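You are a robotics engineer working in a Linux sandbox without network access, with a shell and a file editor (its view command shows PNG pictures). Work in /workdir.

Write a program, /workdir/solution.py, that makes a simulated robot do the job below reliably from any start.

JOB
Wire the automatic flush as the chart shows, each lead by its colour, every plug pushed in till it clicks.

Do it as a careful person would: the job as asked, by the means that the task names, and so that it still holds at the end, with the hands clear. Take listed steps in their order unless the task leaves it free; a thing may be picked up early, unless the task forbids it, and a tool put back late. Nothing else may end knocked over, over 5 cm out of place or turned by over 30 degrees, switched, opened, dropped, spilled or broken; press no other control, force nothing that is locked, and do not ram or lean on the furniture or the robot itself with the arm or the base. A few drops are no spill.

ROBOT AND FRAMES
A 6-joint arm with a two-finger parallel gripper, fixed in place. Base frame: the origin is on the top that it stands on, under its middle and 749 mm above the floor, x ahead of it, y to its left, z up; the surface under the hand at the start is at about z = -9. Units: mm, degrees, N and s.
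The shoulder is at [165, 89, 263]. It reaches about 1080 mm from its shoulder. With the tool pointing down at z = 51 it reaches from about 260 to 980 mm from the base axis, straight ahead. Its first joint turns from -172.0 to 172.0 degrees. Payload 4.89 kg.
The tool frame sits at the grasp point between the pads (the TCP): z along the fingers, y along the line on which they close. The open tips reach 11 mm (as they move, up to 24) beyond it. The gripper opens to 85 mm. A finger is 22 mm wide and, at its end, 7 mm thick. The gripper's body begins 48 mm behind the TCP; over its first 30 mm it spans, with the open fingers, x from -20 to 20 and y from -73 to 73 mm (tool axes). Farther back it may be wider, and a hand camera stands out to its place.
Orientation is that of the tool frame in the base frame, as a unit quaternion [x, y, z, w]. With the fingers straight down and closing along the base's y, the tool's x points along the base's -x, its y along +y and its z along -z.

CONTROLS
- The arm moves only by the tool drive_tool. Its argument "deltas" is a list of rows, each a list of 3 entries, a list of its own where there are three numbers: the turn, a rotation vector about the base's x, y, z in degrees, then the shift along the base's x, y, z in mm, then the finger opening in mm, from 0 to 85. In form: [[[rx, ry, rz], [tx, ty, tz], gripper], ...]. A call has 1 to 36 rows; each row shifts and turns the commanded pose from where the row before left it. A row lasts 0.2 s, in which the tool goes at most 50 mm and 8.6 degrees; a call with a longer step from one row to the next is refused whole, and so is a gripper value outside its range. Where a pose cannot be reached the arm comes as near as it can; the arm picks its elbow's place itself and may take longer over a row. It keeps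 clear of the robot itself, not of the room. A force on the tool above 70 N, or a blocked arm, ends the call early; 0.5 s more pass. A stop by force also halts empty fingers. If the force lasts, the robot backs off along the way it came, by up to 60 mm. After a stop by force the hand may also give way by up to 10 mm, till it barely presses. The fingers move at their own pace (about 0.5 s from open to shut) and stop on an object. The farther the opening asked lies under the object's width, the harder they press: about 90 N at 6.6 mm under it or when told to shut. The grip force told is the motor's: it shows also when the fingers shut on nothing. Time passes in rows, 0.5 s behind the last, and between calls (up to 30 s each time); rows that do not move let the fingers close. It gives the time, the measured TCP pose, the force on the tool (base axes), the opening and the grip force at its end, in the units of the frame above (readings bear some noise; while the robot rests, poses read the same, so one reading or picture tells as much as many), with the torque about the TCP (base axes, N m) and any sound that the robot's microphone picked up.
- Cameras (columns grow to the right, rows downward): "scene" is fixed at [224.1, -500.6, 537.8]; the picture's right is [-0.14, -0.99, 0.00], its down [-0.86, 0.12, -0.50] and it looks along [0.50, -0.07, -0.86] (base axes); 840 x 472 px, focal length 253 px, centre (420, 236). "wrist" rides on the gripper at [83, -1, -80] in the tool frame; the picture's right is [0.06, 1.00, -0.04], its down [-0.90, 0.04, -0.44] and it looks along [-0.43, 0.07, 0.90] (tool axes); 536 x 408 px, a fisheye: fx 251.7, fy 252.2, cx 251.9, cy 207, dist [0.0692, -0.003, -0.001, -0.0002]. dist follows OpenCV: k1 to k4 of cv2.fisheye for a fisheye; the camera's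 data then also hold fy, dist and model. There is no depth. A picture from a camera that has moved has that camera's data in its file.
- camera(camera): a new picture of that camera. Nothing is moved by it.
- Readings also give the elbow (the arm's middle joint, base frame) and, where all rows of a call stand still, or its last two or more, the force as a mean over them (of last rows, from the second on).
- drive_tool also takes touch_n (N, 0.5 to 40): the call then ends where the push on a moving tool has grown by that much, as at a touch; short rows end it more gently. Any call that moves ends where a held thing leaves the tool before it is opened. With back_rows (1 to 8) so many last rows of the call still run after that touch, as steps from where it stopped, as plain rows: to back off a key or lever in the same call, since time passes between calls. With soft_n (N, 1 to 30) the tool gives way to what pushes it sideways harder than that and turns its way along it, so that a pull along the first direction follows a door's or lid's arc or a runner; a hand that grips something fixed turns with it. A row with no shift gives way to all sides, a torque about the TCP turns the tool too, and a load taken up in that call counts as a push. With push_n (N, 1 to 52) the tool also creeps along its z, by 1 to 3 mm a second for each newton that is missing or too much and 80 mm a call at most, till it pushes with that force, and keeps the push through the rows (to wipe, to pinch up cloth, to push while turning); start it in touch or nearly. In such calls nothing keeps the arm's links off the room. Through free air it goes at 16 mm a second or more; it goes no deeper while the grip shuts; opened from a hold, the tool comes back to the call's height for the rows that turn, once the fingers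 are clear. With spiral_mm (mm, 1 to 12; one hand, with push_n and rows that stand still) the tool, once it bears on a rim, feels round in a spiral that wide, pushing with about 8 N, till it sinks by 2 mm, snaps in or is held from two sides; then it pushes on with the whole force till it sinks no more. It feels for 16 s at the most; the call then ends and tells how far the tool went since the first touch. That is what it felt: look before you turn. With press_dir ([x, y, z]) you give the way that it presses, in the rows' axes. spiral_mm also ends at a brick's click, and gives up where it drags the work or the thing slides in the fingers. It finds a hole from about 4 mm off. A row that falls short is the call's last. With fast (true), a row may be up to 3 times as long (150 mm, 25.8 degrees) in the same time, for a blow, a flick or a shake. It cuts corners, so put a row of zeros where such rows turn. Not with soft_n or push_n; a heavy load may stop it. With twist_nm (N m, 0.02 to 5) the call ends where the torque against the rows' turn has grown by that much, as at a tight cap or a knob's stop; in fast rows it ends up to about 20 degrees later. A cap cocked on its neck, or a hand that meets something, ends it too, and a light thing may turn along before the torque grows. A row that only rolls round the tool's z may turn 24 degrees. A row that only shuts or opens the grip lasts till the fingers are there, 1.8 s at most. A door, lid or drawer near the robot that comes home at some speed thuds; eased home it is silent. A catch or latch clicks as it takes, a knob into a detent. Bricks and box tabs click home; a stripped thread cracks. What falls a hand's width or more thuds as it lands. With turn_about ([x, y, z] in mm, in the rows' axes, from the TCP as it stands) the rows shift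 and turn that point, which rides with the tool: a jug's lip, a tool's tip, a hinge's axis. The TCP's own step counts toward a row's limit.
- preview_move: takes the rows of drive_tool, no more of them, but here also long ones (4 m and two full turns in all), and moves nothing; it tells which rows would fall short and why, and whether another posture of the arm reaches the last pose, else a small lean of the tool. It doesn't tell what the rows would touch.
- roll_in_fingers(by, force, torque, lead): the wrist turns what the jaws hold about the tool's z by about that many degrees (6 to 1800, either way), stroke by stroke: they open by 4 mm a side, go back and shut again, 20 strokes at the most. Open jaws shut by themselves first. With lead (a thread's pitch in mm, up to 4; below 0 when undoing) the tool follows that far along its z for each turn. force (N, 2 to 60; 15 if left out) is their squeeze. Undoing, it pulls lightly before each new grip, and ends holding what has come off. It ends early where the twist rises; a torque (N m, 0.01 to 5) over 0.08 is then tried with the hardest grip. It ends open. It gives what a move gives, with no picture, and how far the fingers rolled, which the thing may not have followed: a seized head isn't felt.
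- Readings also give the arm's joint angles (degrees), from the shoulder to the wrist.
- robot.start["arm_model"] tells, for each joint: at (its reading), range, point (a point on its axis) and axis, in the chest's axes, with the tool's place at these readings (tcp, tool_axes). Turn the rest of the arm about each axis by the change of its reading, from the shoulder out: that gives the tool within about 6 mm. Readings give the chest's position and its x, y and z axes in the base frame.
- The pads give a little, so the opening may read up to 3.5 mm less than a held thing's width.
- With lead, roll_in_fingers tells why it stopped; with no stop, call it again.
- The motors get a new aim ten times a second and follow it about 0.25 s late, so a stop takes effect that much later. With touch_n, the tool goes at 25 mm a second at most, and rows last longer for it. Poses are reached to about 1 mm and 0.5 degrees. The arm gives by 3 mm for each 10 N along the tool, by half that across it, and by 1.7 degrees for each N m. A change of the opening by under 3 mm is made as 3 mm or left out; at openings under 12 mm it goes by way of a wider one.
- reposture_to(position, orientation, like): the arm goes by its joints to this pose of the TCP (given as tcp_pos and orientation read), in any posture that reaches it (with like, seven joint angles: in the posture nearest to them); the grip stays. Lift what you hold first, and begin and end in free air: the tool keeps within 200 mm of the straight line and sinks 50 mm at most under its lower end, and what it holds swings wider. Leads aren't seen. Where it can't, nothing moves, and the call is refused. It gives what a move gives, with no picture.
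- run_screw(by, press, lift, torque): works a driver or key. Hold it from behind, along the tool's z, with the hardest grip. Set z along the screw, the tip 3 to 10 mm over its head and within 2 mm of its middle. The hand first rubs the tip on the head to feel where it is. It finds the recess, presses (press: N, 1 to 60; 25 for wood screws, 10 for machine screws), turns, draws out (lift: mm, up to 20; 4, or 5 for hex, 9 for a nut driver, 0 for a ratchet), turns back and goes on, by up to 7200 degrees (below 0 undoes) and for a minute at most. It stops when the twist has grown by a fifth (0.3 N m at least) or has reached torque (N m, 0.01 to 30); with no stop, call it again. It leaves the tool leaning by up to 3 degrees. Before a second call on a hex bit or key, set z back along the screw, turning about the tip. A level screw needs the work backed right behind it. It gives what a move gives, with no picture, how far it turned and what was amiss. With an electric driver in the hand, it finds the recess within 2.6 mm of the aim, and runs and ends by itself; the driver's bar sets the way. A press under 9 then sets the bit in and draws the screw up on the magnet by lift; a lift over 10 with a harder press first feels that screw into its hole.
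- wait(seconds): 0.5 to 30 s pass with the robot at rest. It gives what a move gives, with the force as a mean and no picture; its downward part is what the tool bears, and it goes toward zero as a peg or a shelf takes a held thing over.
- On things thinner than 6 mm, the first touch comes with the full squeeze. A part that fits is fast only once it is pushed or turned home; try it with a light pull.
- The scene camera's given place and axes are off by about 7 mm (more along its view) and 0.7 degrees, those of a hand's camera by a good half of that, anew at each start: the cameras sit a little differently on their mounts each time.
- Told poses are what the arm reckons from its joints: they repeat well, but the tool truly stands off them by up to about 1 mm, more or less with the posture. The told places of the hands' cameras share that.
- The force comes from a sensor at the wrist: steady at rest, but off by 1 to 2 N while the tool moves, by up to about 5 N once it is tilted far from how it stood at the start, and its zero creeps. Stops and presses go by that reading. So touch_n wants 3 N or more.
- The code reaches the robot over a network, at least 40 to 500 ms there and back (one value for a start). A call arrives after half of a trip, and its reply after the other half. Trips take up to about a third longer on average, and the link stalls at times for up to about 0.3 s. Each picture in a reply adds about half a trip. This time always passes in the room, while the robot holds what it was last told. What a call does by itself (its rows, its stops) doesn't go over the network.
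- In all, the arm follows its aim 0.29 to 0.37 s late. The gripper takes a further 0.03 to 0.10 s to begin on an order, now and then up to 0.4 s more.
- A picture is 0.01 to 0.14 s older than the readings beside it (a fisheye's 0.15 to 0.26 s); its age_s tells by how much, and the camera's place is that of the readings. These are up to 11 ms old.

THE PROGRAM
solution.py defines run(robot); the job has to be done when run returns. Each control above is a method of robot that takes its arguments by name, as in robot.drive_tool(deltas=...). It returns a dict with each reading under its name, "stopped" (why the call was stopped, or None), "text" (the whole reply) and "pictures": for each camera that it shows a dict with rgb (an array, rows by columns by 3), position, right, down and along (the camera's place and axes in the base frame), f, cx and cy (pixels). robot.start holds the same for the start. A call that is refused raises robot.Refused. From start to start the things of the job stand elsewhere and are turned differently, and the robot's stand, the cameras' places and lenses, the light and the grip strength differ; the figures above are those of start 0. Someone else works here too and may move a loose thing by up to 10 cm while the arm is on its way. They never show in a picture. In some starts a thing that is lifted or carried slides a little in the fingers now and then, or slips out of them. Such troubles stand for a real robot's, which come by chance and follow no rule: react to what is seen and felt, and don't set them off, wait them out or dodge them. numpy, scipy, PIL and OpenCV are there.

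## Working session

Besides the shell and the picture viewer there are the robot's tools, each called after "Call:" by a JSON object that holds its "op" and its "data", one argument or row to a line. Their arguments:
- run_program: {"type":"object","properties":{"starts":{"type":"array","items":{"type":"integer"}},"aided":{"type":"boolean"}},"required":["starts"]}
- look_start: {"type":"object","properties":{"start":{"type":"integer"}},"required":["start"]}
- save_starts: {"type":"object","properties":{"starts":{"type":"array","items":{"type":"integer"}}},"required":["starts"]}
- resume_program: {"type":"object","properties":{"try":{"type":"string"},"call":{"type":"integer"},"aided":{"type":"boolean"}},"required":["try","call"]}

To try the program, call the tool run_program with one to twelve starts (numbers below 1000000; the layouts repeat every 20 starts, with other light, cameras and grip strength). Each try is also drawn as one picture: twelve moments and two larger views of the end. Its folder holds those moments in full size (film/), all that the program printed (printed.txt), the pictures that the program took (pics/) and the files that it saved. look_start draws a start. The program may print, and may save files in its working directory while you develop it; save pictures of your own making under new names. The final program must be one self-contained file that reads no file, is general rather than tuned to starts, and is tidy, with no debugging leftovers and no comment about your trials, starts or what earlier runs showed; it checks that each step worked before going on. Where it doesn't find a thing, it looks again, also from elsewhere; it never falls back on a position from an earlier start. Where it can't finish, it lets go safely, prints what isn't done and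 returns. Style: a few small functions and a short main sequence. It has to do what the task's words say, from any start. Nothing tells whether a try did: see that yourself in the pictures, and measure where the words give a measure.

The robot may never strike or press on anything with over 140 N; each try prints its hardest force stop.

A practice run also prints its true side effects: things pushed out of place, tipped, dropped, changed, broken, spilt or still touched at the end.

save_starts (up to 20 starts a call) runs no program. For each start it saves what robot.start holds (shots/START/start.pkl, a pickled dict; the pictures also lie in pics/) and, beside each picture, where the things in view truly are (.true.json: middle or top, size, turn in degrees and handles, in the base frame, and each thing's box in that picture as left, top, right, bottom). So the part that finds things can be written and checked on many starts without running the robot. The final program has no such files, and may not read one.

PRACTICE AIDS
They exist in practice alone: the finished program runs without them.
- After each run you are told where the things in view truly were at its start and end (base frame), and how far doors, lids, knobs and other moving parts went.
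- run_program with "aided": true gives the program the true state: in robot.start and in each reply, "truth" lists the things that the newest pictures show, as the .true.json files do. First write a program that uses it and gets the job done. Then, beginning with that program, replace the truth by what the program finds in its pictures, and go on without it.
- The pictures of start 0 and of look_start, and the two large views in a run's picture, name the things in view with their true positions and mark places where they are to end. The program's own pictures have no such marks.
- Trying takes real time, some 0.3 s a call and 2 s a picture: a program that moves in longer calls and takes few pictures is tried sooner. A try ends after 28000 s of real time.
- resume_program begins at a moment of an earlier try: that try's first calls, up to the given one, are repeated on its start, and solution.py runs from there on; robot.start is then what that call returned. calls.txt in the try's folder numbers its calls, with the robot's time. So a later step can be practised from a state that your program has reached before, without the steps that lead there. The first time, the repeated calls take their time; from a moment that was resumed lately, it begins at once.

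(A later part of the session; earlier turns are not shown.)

View /workdir/pics/sc0.png

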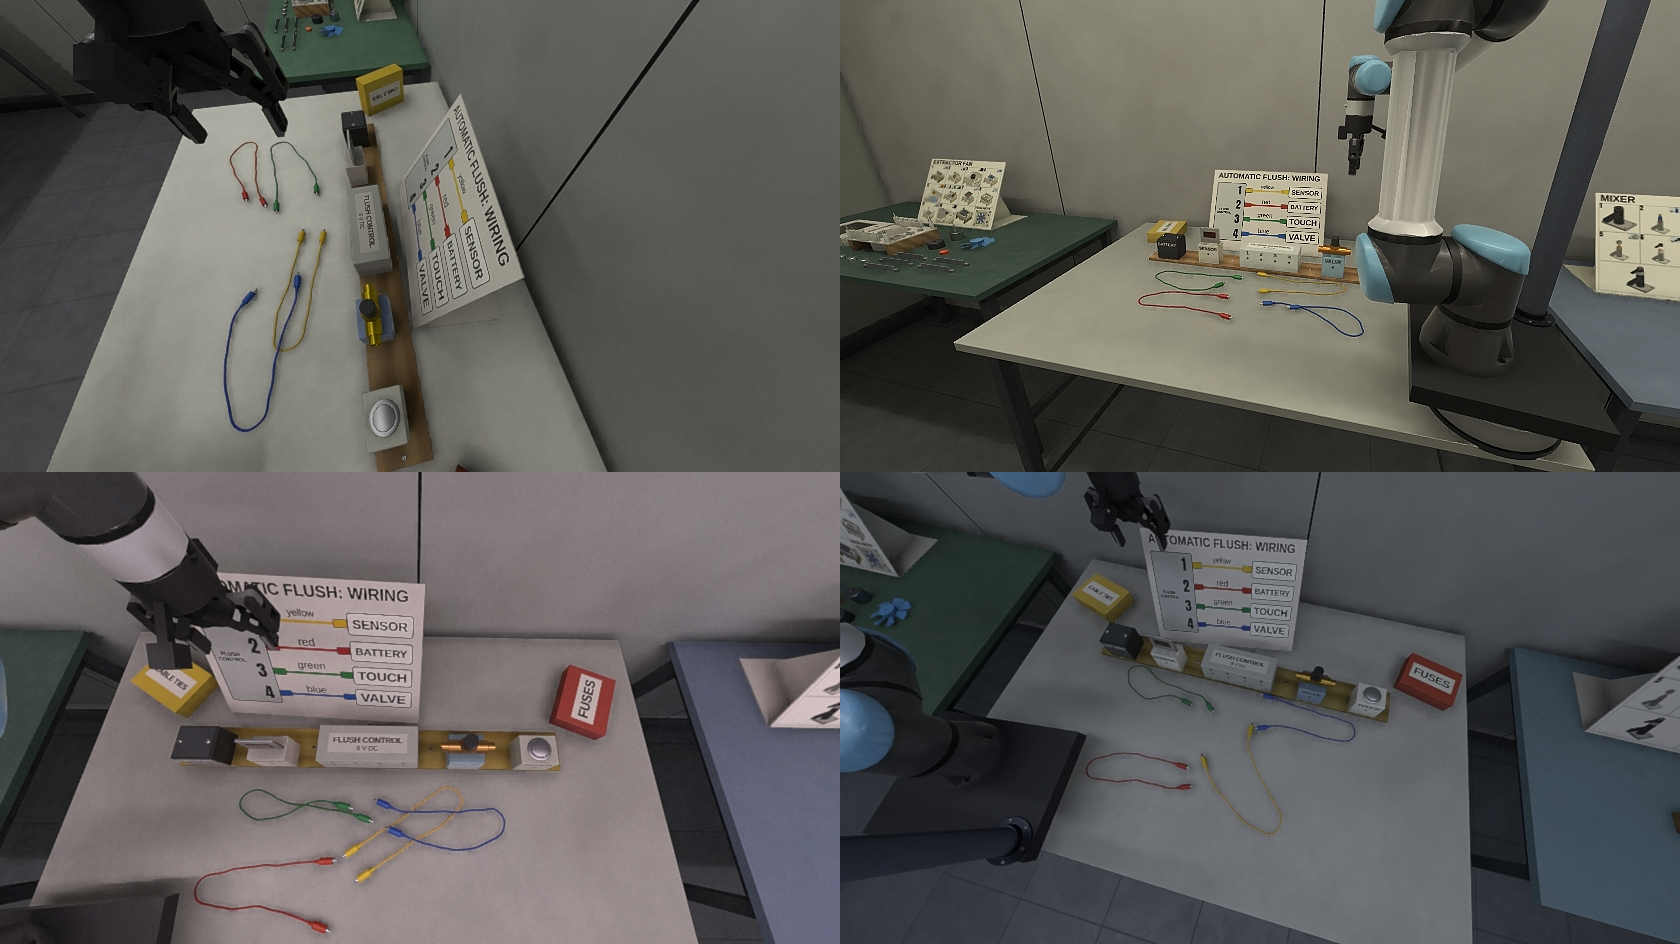

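View /workdir/pics/sc4.png

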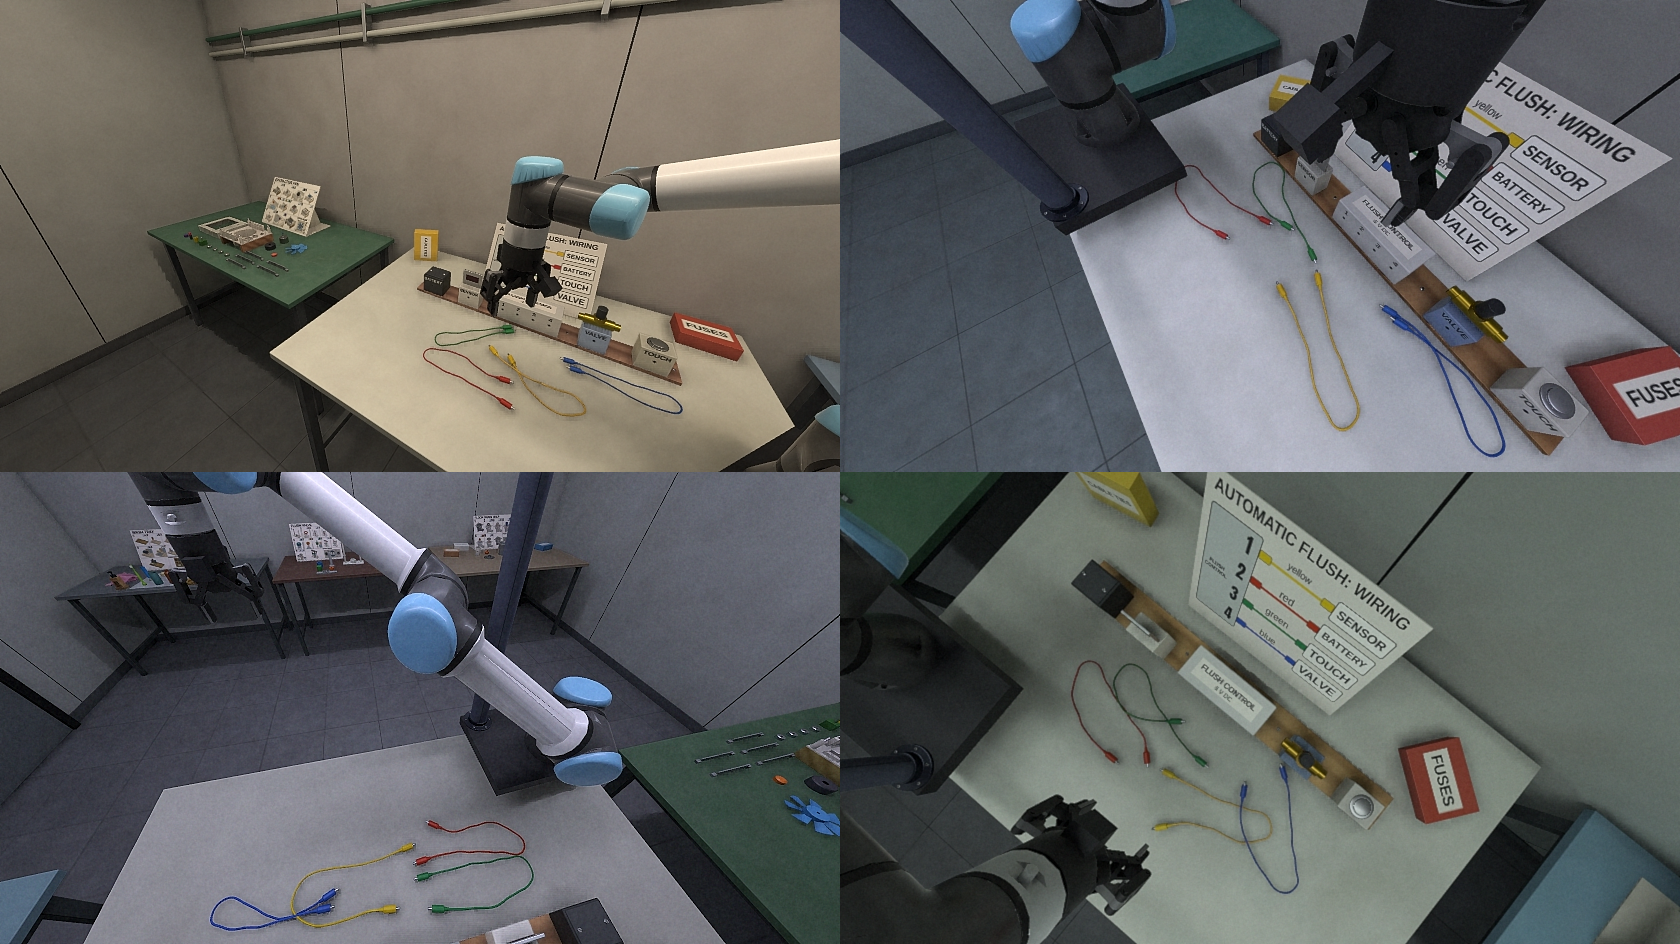

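View /workdir/pics/sc8.png

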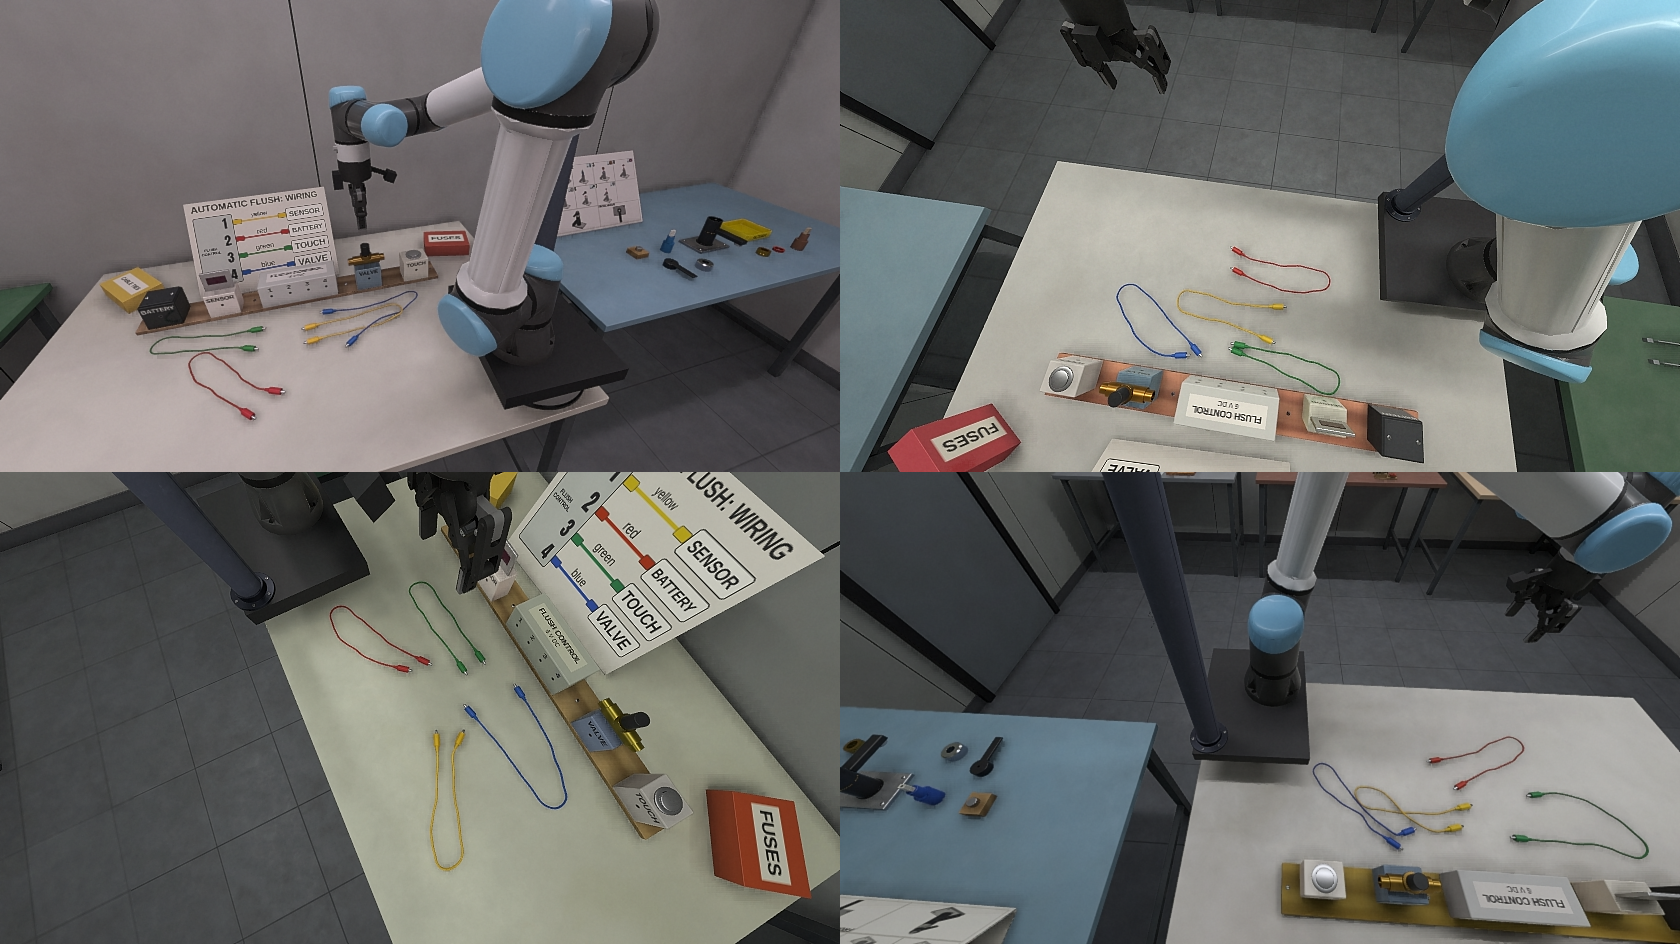

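View /workdir/pics/sc12.png

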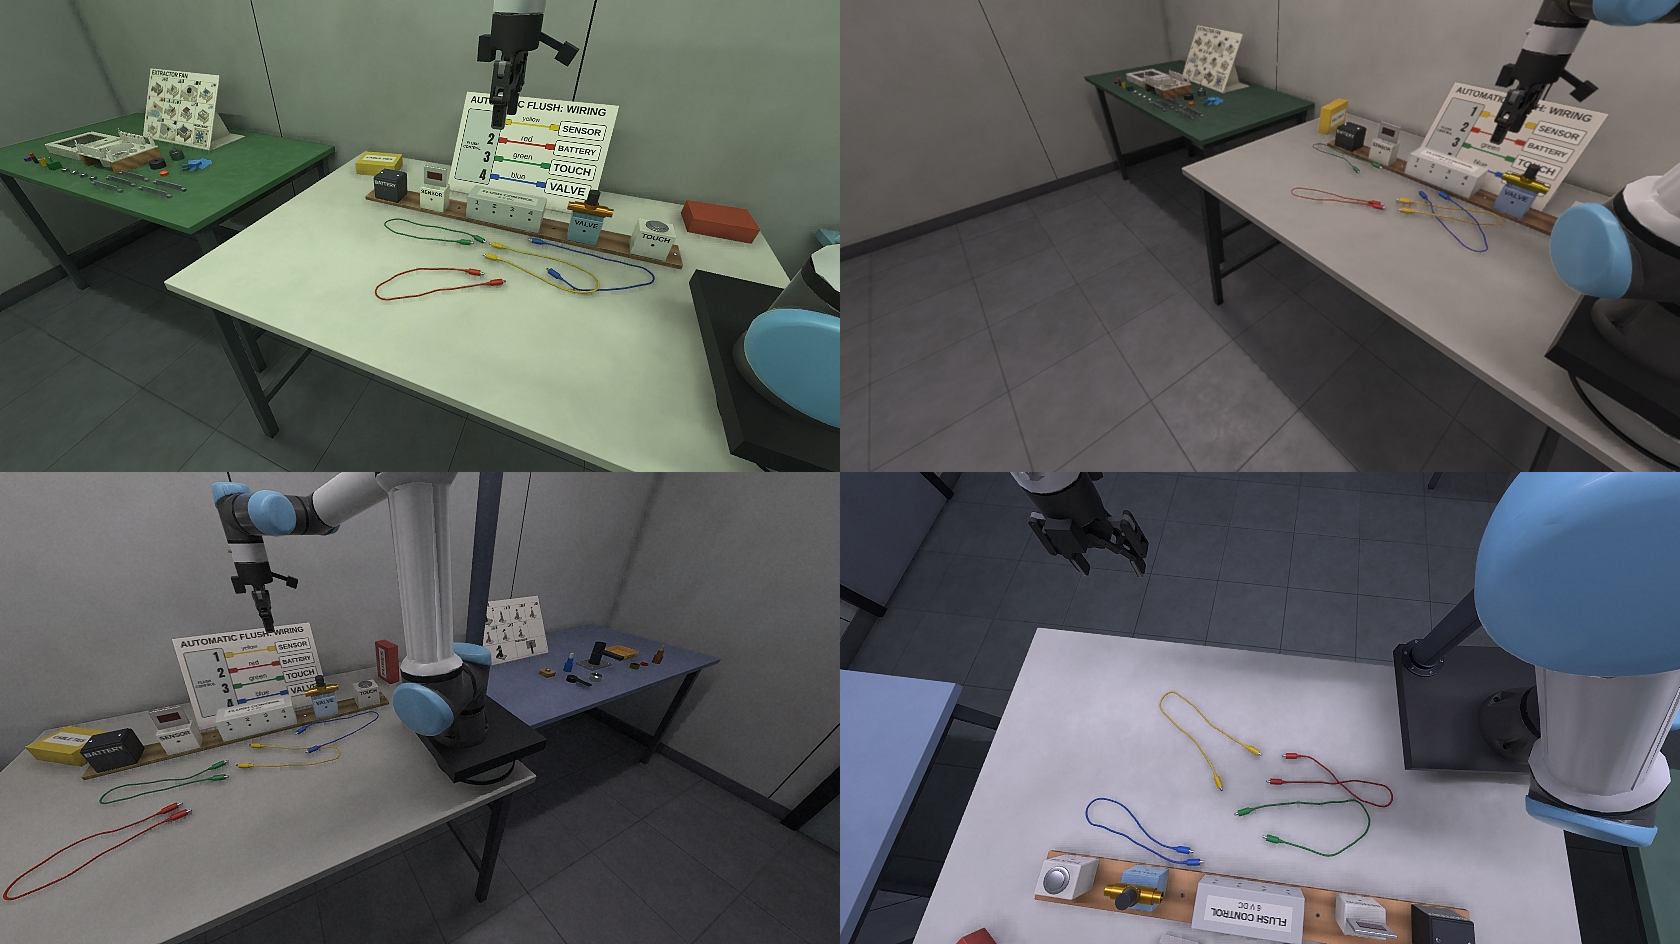

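View /workdir/pics/sc16.png

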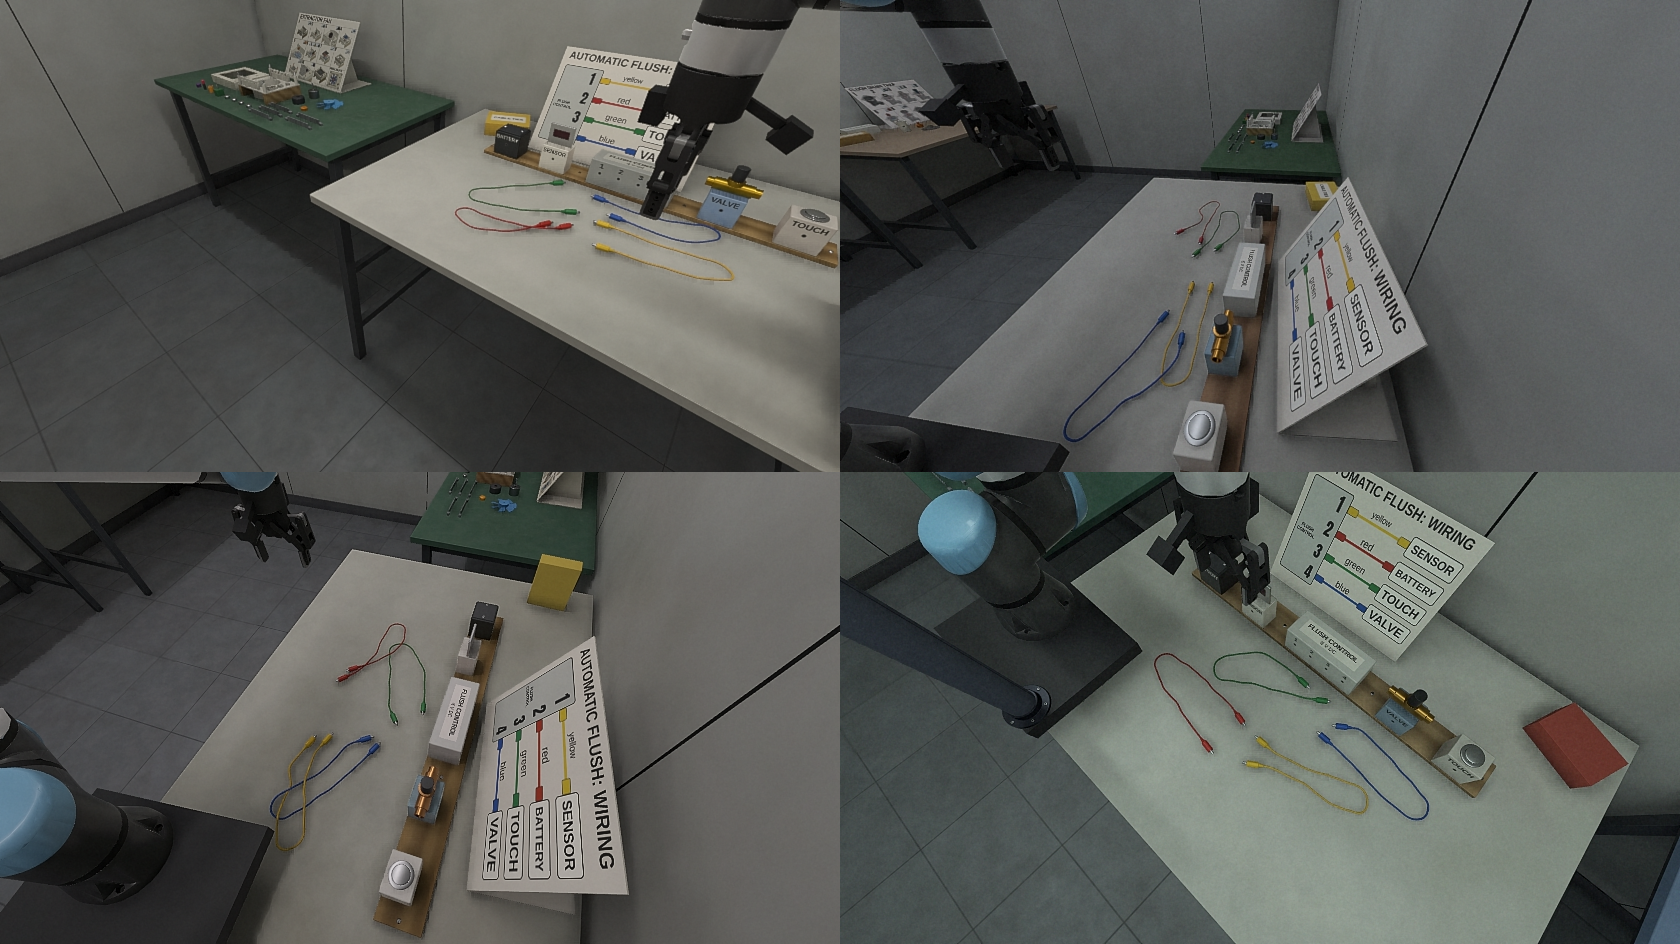

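```bash
cd /workdir; cat > /tmp/m.py <<'E'
import pickle,numpy as np,cv2,json
S=[pickle.load(open(f'shots/{i}/start.pkl','rb')) for i in range(20)]
rows=[]
for j in range(0,20,5):
    rows.append(np.hstack([cv2.resize(S[j+k]['pictures']['wrist']['rgb'],None,fx=.7,fy=.7,interpolation=cv2.INTER_AREA) for k in range(5)]))
cv2.imwrite(f'pics/wr.png',np.vstack(rows)[:,:,::-1])
from scipy.spatial.transform import Rotation as R
np.set_printoptions(precision=3,suppress=True,linewidth=200)
for i,s in enumerate(S):
    p=s['pictures']['wrist']
    Rt=R.from_quat(s['orientation']).as_matrix()
    print(i,Rt.T@(p['position']-s['tcp_pos']),Rt.T@p['along'],Rt.T@p['right'],p['f'],p['cx'],p['cy'],p.get('model'),s['joint angles'])
for i in range(20):
    t=json.load(open(f'shots/{i}/pics/000_scene.true.json'))['things']
    print(i,[(x['name'][0],[int(v) for v in x['centre']]) for x in t if 'plug' in x['name']],t[1]['size'],t[1]['foot_top_z'])
E
python3 /tmp/m.py
```

```text
0 [ 81.3  -1.  -78.9] [-0.433  0.065  0.899] [ 0.061  0.997 -0.043] 251.7 251.9 207.0 fisheye [-49.8, 7.6, 0.0, 97.5, 105.1, 90.0, -49.8]
1 [ 85.4  -0.3 -82.6] [-0.475  0.042  0.879] [ 0.013  0.999 -0.041] 259.0 277.9 203.5 fisheye [-73.9, 5.8, 0.0, 100.6, 106.5, 90.0, -73.9]
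2 [ 79.937  -2.5   -81.76 ] [-0.468  0.063  0.882] [ 0.043  0.998 -0.048] 262.3 274.5 199.1 fisheye [-57.3, 13.6, 0.0, 91.6, 105.2, 90.0, -57.3]
3 [ 79.3    -0.106 -82.5  ] [-0.483  0.009  0.876] [0.05  0.999 0.018] 270.0 269.1 198.8 fisheye [-47.5, 12.7, 0.0, 98.0, 110.8, 90.0, -47.6]
4 [ 77.626  -6.29  -80.7  ] [-0.497 -0.028  0.867] [0.067 0.995 0.071] 267.7 268.1 201.6 fisheye [22.2, -0.2, 0.0, 109.1, 108.8, 90.0, 22.0]
5 [ 78.6     0.034 -82.8  ] [-0.374  0.064  0.925] [ 0.102  0.994 -0.028] 257.7 269.1 212.3 fisheye [-87.3, 11.3, 0.0, 91.5, 102.9, 90.0, -87.3]
6 [ 78.2  -2.4 -81.1] [-0.451  0.025  0.892] [-0.071  0.995 -0.064] 262.5 266.6 203.3 fisheye [-120.7, 55.5, 0.0, 2.8, 58.3, 90.0, -120.7]
7 [ 83.6   0.4 -80.4] [-0.371  0.008  0.929] [0.078 0.997 0.023] 250.4 281.5 212.6 fisheye [-92.3, 15.3, 0.0, 96.8, 112.1, 90.0, -92.3]
8 [ 80.1   2.7 -81.4] [-0.421 -0.011  0.907] [-0.063  0.998 -0.018] 250.2 270.3 215.4 fisheye [-63.3, -8.3, 0.0, 119.9, 111.6, 90.0, -63.4]
9 [ 85.091  -4.47  -82.4  ] [-0.431 -0.024  0.902] [0.013 0.999 0.033] 268.7 271.9 208.1 fisheye [-115.1, 42.3, 0.0, 47.5, 89.8, 90.0, -115.1]
10 [ 83.9  -5.2 -81.4] [-0.408 -0.021  0.913] [-0.048  0.999  0.002] 270.1 268.7 208.0 fisheye [-90.1, -3.0, 0.0, 114.9, 111.9, 90.0, -90.1]
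11 [ 79.5  -3.6 -83.6] [-0.404 -0.047  0.914] [0.018 0.998 0.06 ] 252.6 266.6 210.5 fisheye [-8.4, 11.0, 0.0, 102.9, 113.9, 90.0, -8.5]
12 [ 79.    3.4 -81.1] [-0.469 -0.052  0.882] [0.054 0.995 0.088] 268.3 267.6 203.9 fisheye [-33.5, 0.0, 0.0, 102.1, 102.1, 90.0, -33.5]
13 [ 84.3   3.8 -81.6] [-0.474 -0.033  0.88 ] [-0.029  0.999  0.021] 256.1 261.5 196.9 fisheye [-46.0, -13.6, 0.0, 127.5, 113.9, 90.0, -46.0]
14 [ 76.254   2.341 -81.652] [-0.443 -0.061  0.894] [-0.076  0.997  0.03 ] 274.7 268.1 199.0 fisheye [-57.9, 5.8, 0.0, 100.5, 106.3, 90.2, -58.1]
15 [ 80.446   4.2   -77.061] [-0.372  0.03   0.928] [ 0.041  0.999 -0.016] 270.6 267.6 210.9 fisheye [-113.8, 42.5, 0.0, 53.4, 95.9, 89.9, -113.8]
16 [ 81.    2.  -78.4] [-0.411 -0.035  0.911] [-0.036  0.999  0.023] 264.8 274.2 211.7 fisheye [-0.7, -11.1, 0.0, 124.6, 113.5, 90.0, -0.7]
17 [ 76.128   4.289 -81.961] [-0.38  -0.009  0.925] [0.068 0.997 0.038] 237.7 279.6 207.7 fisheye [-24.1, -13.9, 0.0, 114.1, 100.3, 90.0, -24.2]
18 [ 78.5  -6.7 -83. ] [-0.383  0.025  0.924] [-0.046  0.998 -0.046] 254.6 270.3 191.8 fisheye [-24.3, 11.4, 0.0, 97.1, 108.5, 90.0, -24.3]
19 [ 76.758  -0.147 -78.947] [-0.359 -0.061  0.931] [-0.099  0.995  0.027] 271.6 259.4 205.2 fisheye [-79.3, -7.2, 0.0, 115.5, 108.2, 90.1, -79.4]
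0 [('y', [571, -254, -2]), ('y', [563, -305, -2]), ('r', [720, -91, -2]), ('r', [694, -143, -2]), ('g', [673, -179, -2]), ('g', [719, -279, -2]), ('b', [432, -158, -2]), ('b', [455, -257, -2])] [14.0, 14.0, 45.0] [-9.0, 5.0]
1 [('y', [538, -238, -1]), ('y', [577, -334, -1]), ('r', [588, -82, -1]), ('r', [635, -170, -1]), ('g', [677, -225, -1]), ('g', [643, -290, -1]), ('b', [505, -179, -1]), ('b', [430, -186, -1])] [13.0, 13.0, 44.0] [-8.0, 6.0]
2 [('y', [144, -533, 3]), ('y', [191, -508, 3]), ('r', [64, -446, 3]), ('r', [176, -455, 3]), ('g', [281, -488, 3]), ('g', [252, -533, 3]), ('b', [220, -599, 3]), ('b', [279, -575, 3])] [14.0, 14.0, 48.0] [-4.0, 10.0]
3 [('y', [142, -498, 5]), ('y', [244, -602, 5]), ('r', [73, -465, 5]), ('r', [123, -444, 5]), ('g', [298, -412, 5]), ('g', [294, -478, 5]), ('b', [257, -632, 5]), ('b', [351, -634, 5])] [14.0, 14.0, 45.0] [-2.0, 12.0]
4 [('y', [552, 171, 1]), ('y', [601, 203, 1]), ('r', [440, 268, 1]), ('r', [500, 231, 1]), ('g', [656, 106, 1]), ('g', [676, 102, 1]), ('b', [463, 14, 1]), ('b', [495, 9, 1])] [15.0, 15.0, 49.0] [-9.0, 10.0]
5 [('y', [182, -536, 6]), ('y', [259, -560, 6]), ('r', [148, -355, 6]), ('r', [250, -380, 6]), ('g', [283, -419, 6]), ('g', [285, -509, 6]), ('b', [333, -690, 6]), ('b', [332, -719, 6])] [13.0, 13.0, 45.0] [-1.0, 12.0]
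6 [('y', [193, -472, 6]), ('y', [303, -538, 6]), ('r', [157, -391, 6]), ('r', [231, -444, 6]), ('g', [264, -450, 6]), ('g', [331, -434, 6]), ('b', [243, -666, 6]), ('b', [265, -677, 7])] [14.0, 14.0, 47.0] [-2.0, 15.0]
7 [('y', [83, -613, -2]), ('y', [183, -550, -2]), ('r', [130, -425, -2]), ('r', [180, -488, -2]), ('g', [284, -487, -2]), ('g', [250, -589, -2]), ('b', [259, -706, -2]), ('b', [347, -750, -2])] [14.0, 14.0, 46.0] [-10.0, 5.0]
8 [('y', [520, -212, 0]), ('y', [528, -265, -1]), ('r', [651, -36, 0]), ('r', [601, -80, 0]), ('g', [678, -226, 0]), ('g', [669, -290, 0]), ('b', [421, -185, -1]), ('b', [480, -314, -1])] [15.0, 15.0, 49.0] [-8.0, 8.0]
9 [('y', [191, -452, 7]), ('y', [272, -472, 7]), ('r', [56, -576, 7]), ('r', [112, -566, 7]), ('g', [292, -537, 7]), ('g', [308, -541, 7]), ('b', [315, -642, 7]), ('b', [332, -676, 7])] [14.0, 14.0, 47.0] [-1.0, 14.0]
10 [('y', [107, -609, 2]), ('y', [153, -630, 2]), ('r', [120, -427, 2]), ('r', [171, -432, 2]), ('g', [241, -488, 2]), ('g', [293, -486, 2]), ('b', [204, -590, 2]), ('b', [326, -603, 2])] [14.0, 14.0, 46.0] [-5.0, 9.0]
11 [('y', [491, -325, -1]), ('y', [530, -275, -1]), ('r', [498, -155, -1]), ('r', [541, -222, -1]), ('g', [717, -237, -1]), ('g', [634, -340, -1]), ('b', [382, -338, -1]), ('b', [343, -364, -1])] [14.0, 14.0, 46.0] [-8.0, 6.0]
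12 [('y', [539, -220, 5]), ('y', [538, -273, 5]), ('r', [506, -135, 5]), ('r', [560, -149, 5]), ('g', [618, -254, 5]), ('g', [588, -283, 5]), ('b', [392, -218, 5]), ('b', [449, -333, 5])] [14.0, 14.0, 46.0] [-2.0, 12.0]
13 [('y', [550, -162, 1]), ('y', [581, -204, 1]), ('r', [613, -118, 1]), ('r', [627, -129, 1]), ('g', [793, -250, 1]), ('g', [767, -329, 1]), ('b', [562, -277, 0]), ('b', [520, -321, 1])] [14.0, 14.0, 48.0] [-7.0, 9.0]
14 [('y', [600, -229, -2]), ('y', [572, -309, -2]), ('r', [728, -111, -2]), ('r', [752, -143, -2]), ('g', [659, -207, -2]), ('g', [666, -263, -2]), ('b', [420, -220, -2]), ('b', [441, -334, -2])] [15.0, 15.0, 49.0] [-10.0, 5.0]
15 [('y', [112, -529, 2]), ('y', [186, -604, 2]), ('r', [180, -475, 2]), ('r', [122, -441, 1]), ('g', [247, -543, 2]), ('g', [299, -480, 2]), ('b', [328, -666, 2]), ('b', [350, -643, 2])] [13.0, 13.0, 45.0] [-5.0, 8.0]
16 [('y', [516, -118, 0]), ('y', [546, -207, 0]), ('r', [653, -119, 0]), ('r', [613, -141, 0]), ('g', [627, -209, 0]), ('g', [712, -326, 0]), ('b', [533, -256, 0]), ('b', [595, -318, 0])] [14.0, 14.0, 47.0] [-7.0, 8.0]
17 [('y', [542, -248, -3]), ('y', [545, -300, -3]), ('r', [785, -125, -3]), ('r', [745, -212, -3]), ('g', [682, -217, -3]), ('g', [717, -277, -3]), ('b', [441, -214, -3]), ('b', [389, -278, -3])] [14.0, 14.0, 45.0] [-10.0, 4.0]
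18 [('y', [369, -180, 5]), ('y', [384, -216, 5]), ('r', [572, -192, 5]), ('r', [610, -209, 5]), ('g', [477, -358, 5]), ('g', [522, -424, 5]), ('b', [405, -306, 5]), ('b', [383, -333, 5])] [13.0, 13.0, 44.0] [-3.0, 14.0]
19 [('y', [139, -557, 4]), ('y', [189, -539, 4]), ('r', [101, -456, 4]), ('r', [196, -464, 4]), ('g', [355, -574, 4]), ('g', [362, -513, 4]), ('b', [289, -634, 4]), ('b', [336, -646, 4])] [13.0, 13.0, 45.0] [-3.0, 11.0]
```

View /workdir/pics/wr.png

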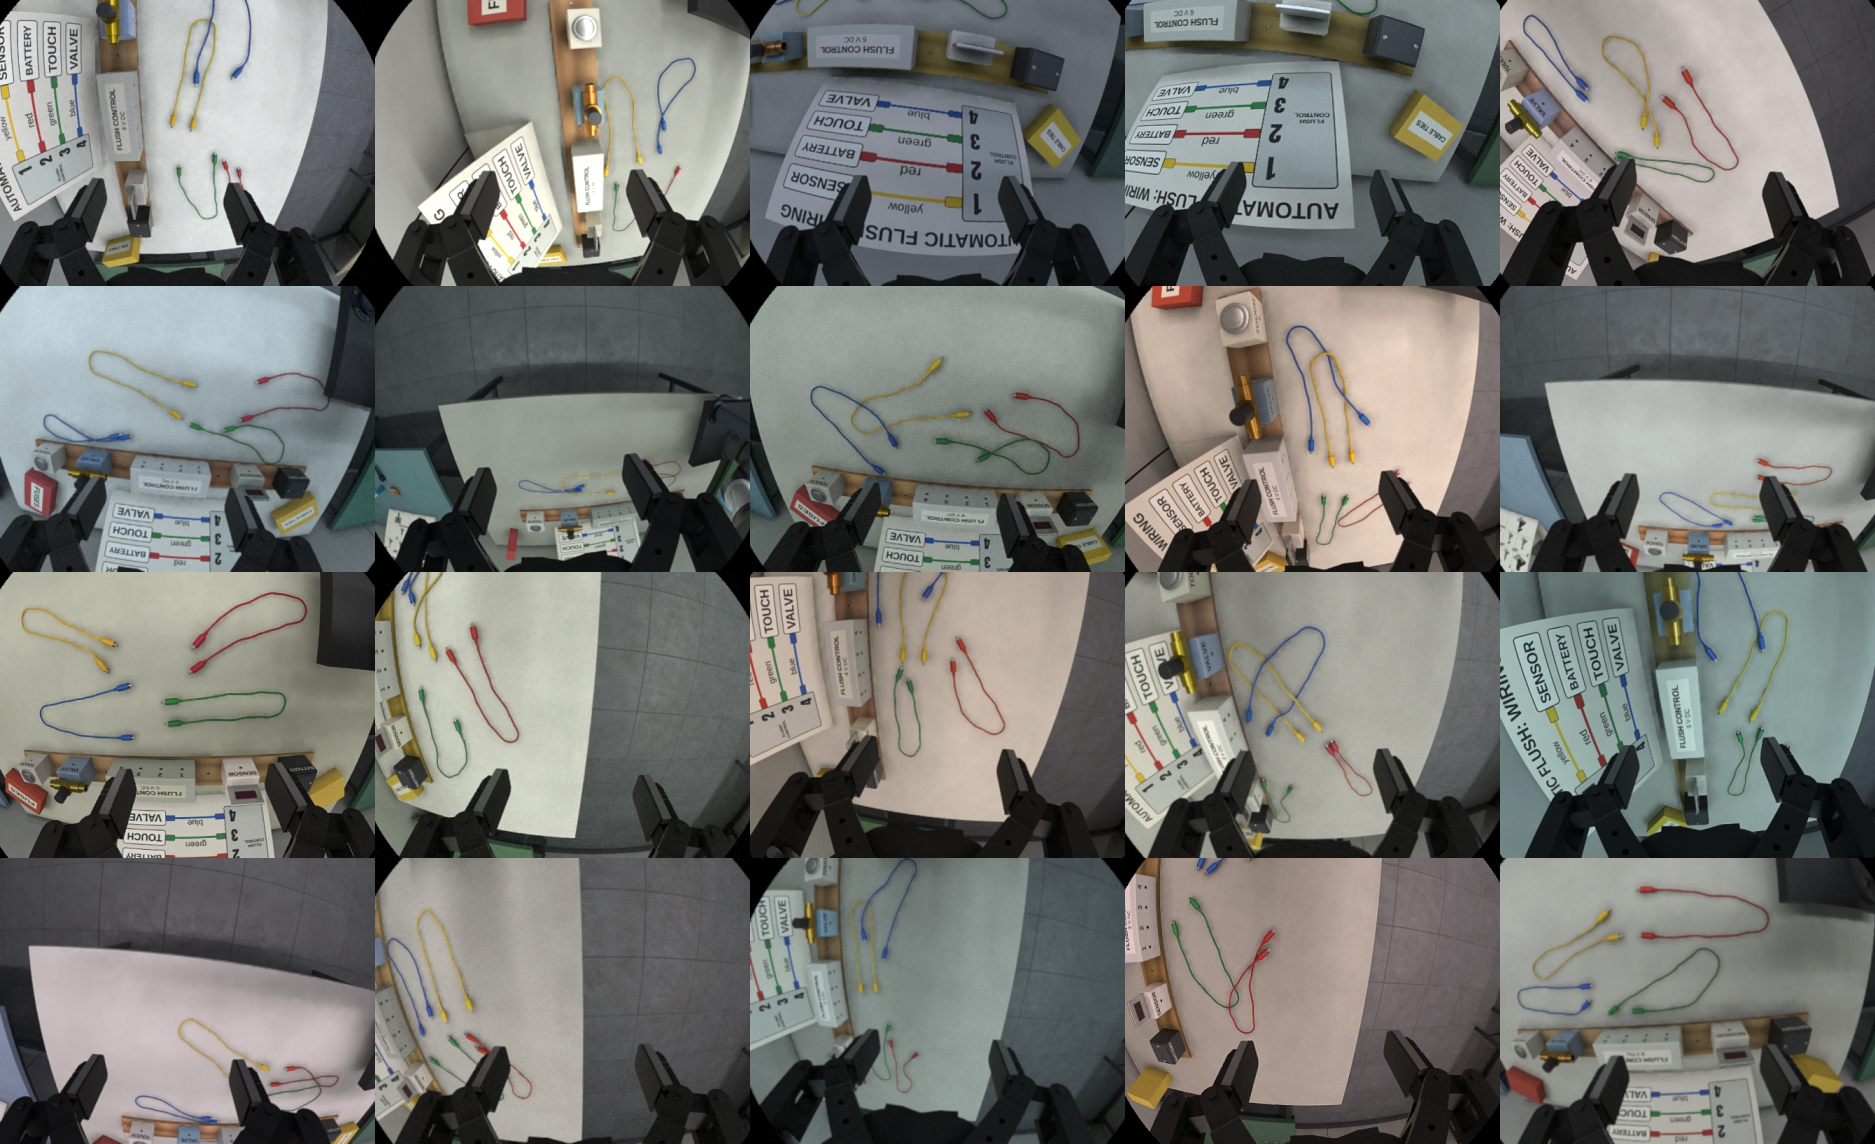

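```bash
cd /workdir; cat > solution.py <<'E'
import numpy as np, pickle
from scipy.spatial.transform import Rotation as Rot

def frame(yaw, pitch=0.0):
    """-x of the tool points along heading yaw; pitch>0 tips fingers forward"""
    return Rot.from_euler('z', yaw, degrees=True) * Rot.from_euler('y', 180 - pitch, degrees=True)

class Arm:
    def __init__(s, robot):
        s.r = robot; s.last = robot.start
        s.p = np.array(robot.start['tcp_pos'], float); s.R = Rot.from_quat(robot.start['orientation']); s.g = 85
    def go(s, p=None, R=None, g=None, step=40, **kw):
        p = s.p if p is None else np.array(p, float); R = s.R if R is None else R; g = s.g if g is None else g
        d = p - s.p; rv = np.degrees((R * s.R.inv()).as_rotvec())
        n = int(max(1, np.ceil(np.linalg.norm(d) / step), np.ceil(np.linalg.norm(rv) / 8)))
        s.last = s.r.drive_tool(deltas=[[list(rv / n), list(d / n), g]] * n, **kw)
        s.p, s.R, s.g = p, R, g
        return s.last

def run(robot):
    a = Arm(robot)
    out = []
    def pic():
        r = robot.camera(camera='wrist'); out.append(r); print(r['text']); print(r.get('truth'))
    r = a.go([560, -200, 300], frame(-90)); print(r['text'], r.keys(), r['pictures'].keys()); pic()
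    a.go([560, -280, 120]); pic()
    a.go([560, -330, 60]); pic()
    a.go([560, -330, 60], frame(-90, 25)); pic()
    a.go([720, -330, 60], frame(-90)); pic()
    a.go([820, -330, 60], frame(-90)); pic()
    a.go([380, -330, 60], frame(-90)); pic()
    a.go([270, -330, 60], frame(-90)); pic()
    a.go([571, -254, 60], frame(-8)); pic()
    a.go([571, -254, 30], frame(-8), 40); pic()
    pickle.dump(out, open('out.pkl', 'wb'))
E
```

```text
(no output)
```

Call:
{"op": "run_program", "data": {
  "starts": [0],
  "aided": true
}}

```text
start 0: the program ran to its end; ended at 20 s after 20 calls; force stops 0; side effects: none; picture: runs/002_start0/film.png
truly, at the start (base frame, mm): yellow lead middle [425.0, -259.0, -6.0]; yellow plug middle [571.0, -254.0, -2.0], turned -98.0 degrees; yellow plug middle [563.0, -305.0, -2.0], turned 81.0 degrees; red lead middle [838.0, -68.0, -6.0]; red plug middle [720.0, -91.0, -2.0], turned -69.0 degrees; red plug middle [694.0, -143.0, -2.0], turned -60.0 degrees; green lead middle [831.0, -187.0, -6.0]; green plug middle [673.0, -179.0, -2.0], turned -82.0 degrees; green plug middle [719.0, -279.0, -2.0], turned 96.0 degrees; blue lead middle [306.0, -194.0, -5.0]; blue plug middle [432.0, -158.0, -2.0], turned -124.0 degrees; blue plug middle [455.0, -257.0, -2.0], turned 92.0 degrees; wiring chart middle [517.0, -591.0, 115.0], turned 179.0 degrees
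truly, at the end (base frame, mm): yellow lead middle [425.0, -259.0, -6.0]; yellow plug middle [571.0, -254.0, -2.0], turned -98.0 degrees; yellow plug middle [563.0, -305.0, -2.0], turned 81.0 degrees; red plug middle [720.0, -91.0, -2.0], turned -69.0 degrees; green lead middle [831.0, -187.0, -6.0]; green plug middle [719.0, -279.0, -2.0], turned 96.0 degrees; blue lead middle [306.0, -194.0, -5.0]; blue plug middle [432.0, -158.0, -2.0], turned -124.0 degrees; blue plug middle [455.0, -257.0, -2.0], turned 92.0 degrees; wiring chart middle [517.0, -591.0, 115.0], turned 179.0 degrees
-5.0], 'corners': [[415.0, -146.0, -2.0], [212.0, -173.0, -7.0], [203.0, -217.0, -7.0], [434.0, -258.0, -2.0]], 'top_z': -2.0}, {'name': 'blue plug', 'centre': [432.0, -158.0, -2.0], 'size': [14.0, 14.0, 45.0], 'yaw': -124.0, 'tilt': 90, 'foot_top_z': [-9.0, 5.0]}, {'name': 'blue plug', 'centre': [455.0, -257.0, -2.0], 'size': [14.0, 14.0, 45.0], 'yaw': 92.0, 'tilt': 90, 'foot_top_z': [-10.0, 5.0]}, {'name': 'wiring chart', 'centre': [517.0, -591.0, 115.0], 'size': [391.0, 179.0, 247.0], 'yaw': 179.0, 'tilt': 0, 'foot_top_z': [-9.0, 238.0]}]
taken
[{'name': 'yellow lead', 'centre': [425.0, -259.0, -6.0], 'corners': [[550.0, -251.0, -2.0], [323.0, -228.0, -7.0], [324.0, -268.0, -7.0], [543.0, -302.0, -2.0]], 'top_z': -2.0}, {'name': 'yellow plug', 'centre': [571.0, -254.0, -2.0], 'size': [14.0, 14.0, 45.0], 'yaw': -98.0, 'tilt': 90, 'foot_top_z': [-9.0, 5.0]}, {'name': 'yellow plug', 'centre': [563.0, -305.0, -2.0], 'size': [14.0, 14.0, 45.0], 'yaw': 81.0, 'tilt': 90, 'foot_top_z': [-9.0, 5.0]}, {'name': 'red lead', 'centre': [838.0, -68.0, -6.0], 'corners': [[942.0, -68.0, -7.0], [934.0, -32.0, -7.0], [740.0, -83.0, -2.0], [712.0, -132.0, -2.0]], 'top_z': -2.0}, {'name': 'red plug', 'centre':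 [720.0, -91.0, -2.0], 'size': [14.0, 14.0, 45.0], 'yaw': -69.0, 'tilt': 90, 'foot_top_z': [-9.0, 5.0]}, {'name': 'red plug', 'centre': [694.0, -143.0, -2.0], 'size': [14.0, 14.0, 45.0], 'yaw': -60.0, 'tilt': 90, 'foot_top_z': [-9.0, 5.0]}, {'name': 'green lead', 'centre': [831.0, -187.0, -6.0], 'corners': [[932.0, -168.0, -7.0], [918.0, -128.0, -7.0], [693.0, -177.0, -2.0], [740.0, -277.0, -2.0]], 'top_z': -2.0}, {'name': 'green plug', 'centre': [673.0, -179.0, -2.0], 'size': [14.0, 14.0, 45.0], 'yaw': -82.0, 'tilt': 90, 'foot_top_z': [-9.0, 5.0]}, {'name': 'green plug', 'centre': [719.0, -279.0, -2.0], 'size': [14.0, 14.0, 45.0], 'yaw': 96.0, 'tilt': 90, 'foot_top_z': [-9.0, 5.0]}, {'name': 'blue lead', 'centre': [306.0, -194.0, -5.0], 'corners': [[415.0, -146.0, -2.0], [212.0, -173.0, -7.0], [203.0, -217.0, -7.0], [434.0, -258.0, -2.0]], 'top_z': -2.0}, {'name': 'blue plug', 'centre': [432.0, -158.0, -2.0], 'size': [14.0, 14.0, 45.0], 'yaw': -124.0, 'tilt': 90, 'foot_top_z': [-9.0, 5.0]}, {'name': 'blue plug', 'centre': [455.0, -257.0, -2.0], 'size': [14.0, 14.0, 45.0], 'yaw': 92.0, 'tilt': 90, 'foot_top_z': [-10.0, 5.0]}, {'name': 'wiring chart', 'centre': [517.0, -591.0, 115.0], 'size': [391.0, 179.0, 247.0], 'yaw': 179.0, 'tilt': 0, 'foot_top_z': [-9.0, 238.0]}]
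```

```bash
cd /workdir; ls -R runs/002_start0 | head -70; head -c 1500 runs/002_start0/printed.txt; cat runs/002_start0/calls.txt | cut -c1-200
```

```text
runs/002_start0:
calls.txt
film
film.png
out.pkl
pics
printed.txt
solution.py

runs/002_start0/film:
00_0s.png
01_0s.png
02_5s.png
03_5s.png
04_5s.png
05_11s.png
06_11s.png
07_18s.png
08_18s.png
09_18s.png
10_20s.png
11_20s.png

runs/002_start0/pics:
000_scene.json
000_scene.png
000_wrist.json
000_wrist.png
002_wrist.json
002_wrist.png
004_wrist.json
004_wrist.png
007_wrist.json
007_wrist.png
009_wrist.json
009_wrist.png
011_wrist.json
011_wrist.png
014_wrist.json
014_wrist.png
016_wrist.json
016_wrist.png
018_wrist.json
018_wrist.png
021_wrist.json
021_wrist.png
023_wrist.json
023_wrist.png
time_s: 3.1
tcp_pos: [560.3, -199.9, 299.9]
orientation: [0.708, 0.706, -0.003, -0.001]
ft_force: [0.5, -0.6, -0.3]
torque: [0.09, 0.05, -0.01]
width: 85.3
gripper_force: 0.1
joint angles: [-36.1, 7.8, 0.0, 103.4, 111.0, 90.3, 54.0]
elbow: [111.0, -28.0, 684.0]
joints allow a turn about the tool's z of: [120.0, -220.0]
chest position: [-0.1, -0.1, 263.0]
chest axes: [[1.0, 0.0, 0.0], [0.0, 1.0, 0.0], [0.0, 0.0, 1.0]] dict_keys(['stopped', 'text', 'time_s', 'tcp_pos', 'orientation', 'ft_force', 'torque', 'width', 'gripper_force', 'joint angles', 'elbow', "joints allow a turn about the tool's z of", 'chest position', 'chest axes', 'truth', 'pictures']) dict_keys([])
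taken
[{'name': 'yellow lead', 'centre': [425.0, -259.0, -6.0], 'corners': [[550.0, -251.0, -2.0], [323.0, -228.0, -7.0], [324.0, -268.0, -7.0], [543.0, -302.0, -2.0]], 'top_z': -2.0}, {'name': 'yellow plug', 'centre': [571.0, -254.0, -2.0], 'size': [14.0, 14.0, 45.0], 'yaw': -98.0, 'tilt': 90, 'foot_top_z': [-9.0, 5.0]}, {'name': 'yellow plug', 'centre': [563.0, -305.0, -2.0], 'size': [14.0, 14.0, 45.0], 'yaw': 81.0, 'tilt': 90, 'foot_top_z': [-9.0, 5.0]}, {'name': 'red lead', 'centre': [838.0, -68.0, -6.0], 'corners': [[942.0, -68.0, -7.0], [934.0, -32.0, -7.0], [740.0, -83.0, -2.0], [712.0, -132.0, -2.0]], 'top_z': -2.0}, {'name': 'red plug', 'centre': [720.0, -91.0, -2.0], 'size': [14.0, 14.0, 45.0], 'yaw': -69.0, 'tilt': 90, 'foot_top_z': [-9.0, 5.0]}, {'name': 'red plug', 'centre': [694.0, -143.0, -2.0], 'size1 3.1 s drive_tool
2 3.2 s camera
3 5.0 s drive_tool
4 5.0 s camera
5 6.2 s drive_tool
6 6.3 s camera
7 7.8 s drive_tool
8 7.9 s camera
9 9.4 s drive_tool
10 9.5 s camera
11 10.9 s drive_tool
12 10.9 s camera
13 13.9 s drive_tool
14 13.9 s camera
15 15.3 s drive_tool
16 15.4 s camera
17 18.5 s drive_tool
18 18.5 s camera
19 20.1 s drive_tool
20 20.2 s camera
```

```bash
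cd /workdir; mkdir -p dev; cat > dev/mont.py <<'E'
import sys,cv2,numpy as np
# mont.py out cols scale files...
out,cols,sc=sys.argv[1],int(sys.argv[2]),float(sys.argv[3])
ims=[]
for f in sys.argv[4:]:
    im=cv2.imread(f); im=cv2.resize(im,None,fx=sc,fy=sc,interpolation=cv2.INTER_AREA if sc<1 else cv2.INTER_CUBIC)
    cv2.putText(im,f.split('/')[-1][:12],(3,14),0,.45,(0,255,255),1); ims.append(im)
h=max(i.shape[0] for i in ims); w=max(i.shape[1] for i in ims)
ims=[cv2.copyMakeBorder(i,0,h-i.shape[0],0,w-i.shape[1],0) for i in ims]
while len(ims)%cols: ims.append(np.zeros_like(ims[0]))
cv2.imwrite(out,np.vstack([np.hstack(ims[i:i+cols]) for i in range(0,len(ims),cols)]))
E
python3 dev/mont.py pics/a.jpg 3 1 $(ls runs/002_start0/pics/*wrist.png | tail -n +2 | grep -v 018)
```

```text
(no output)
```

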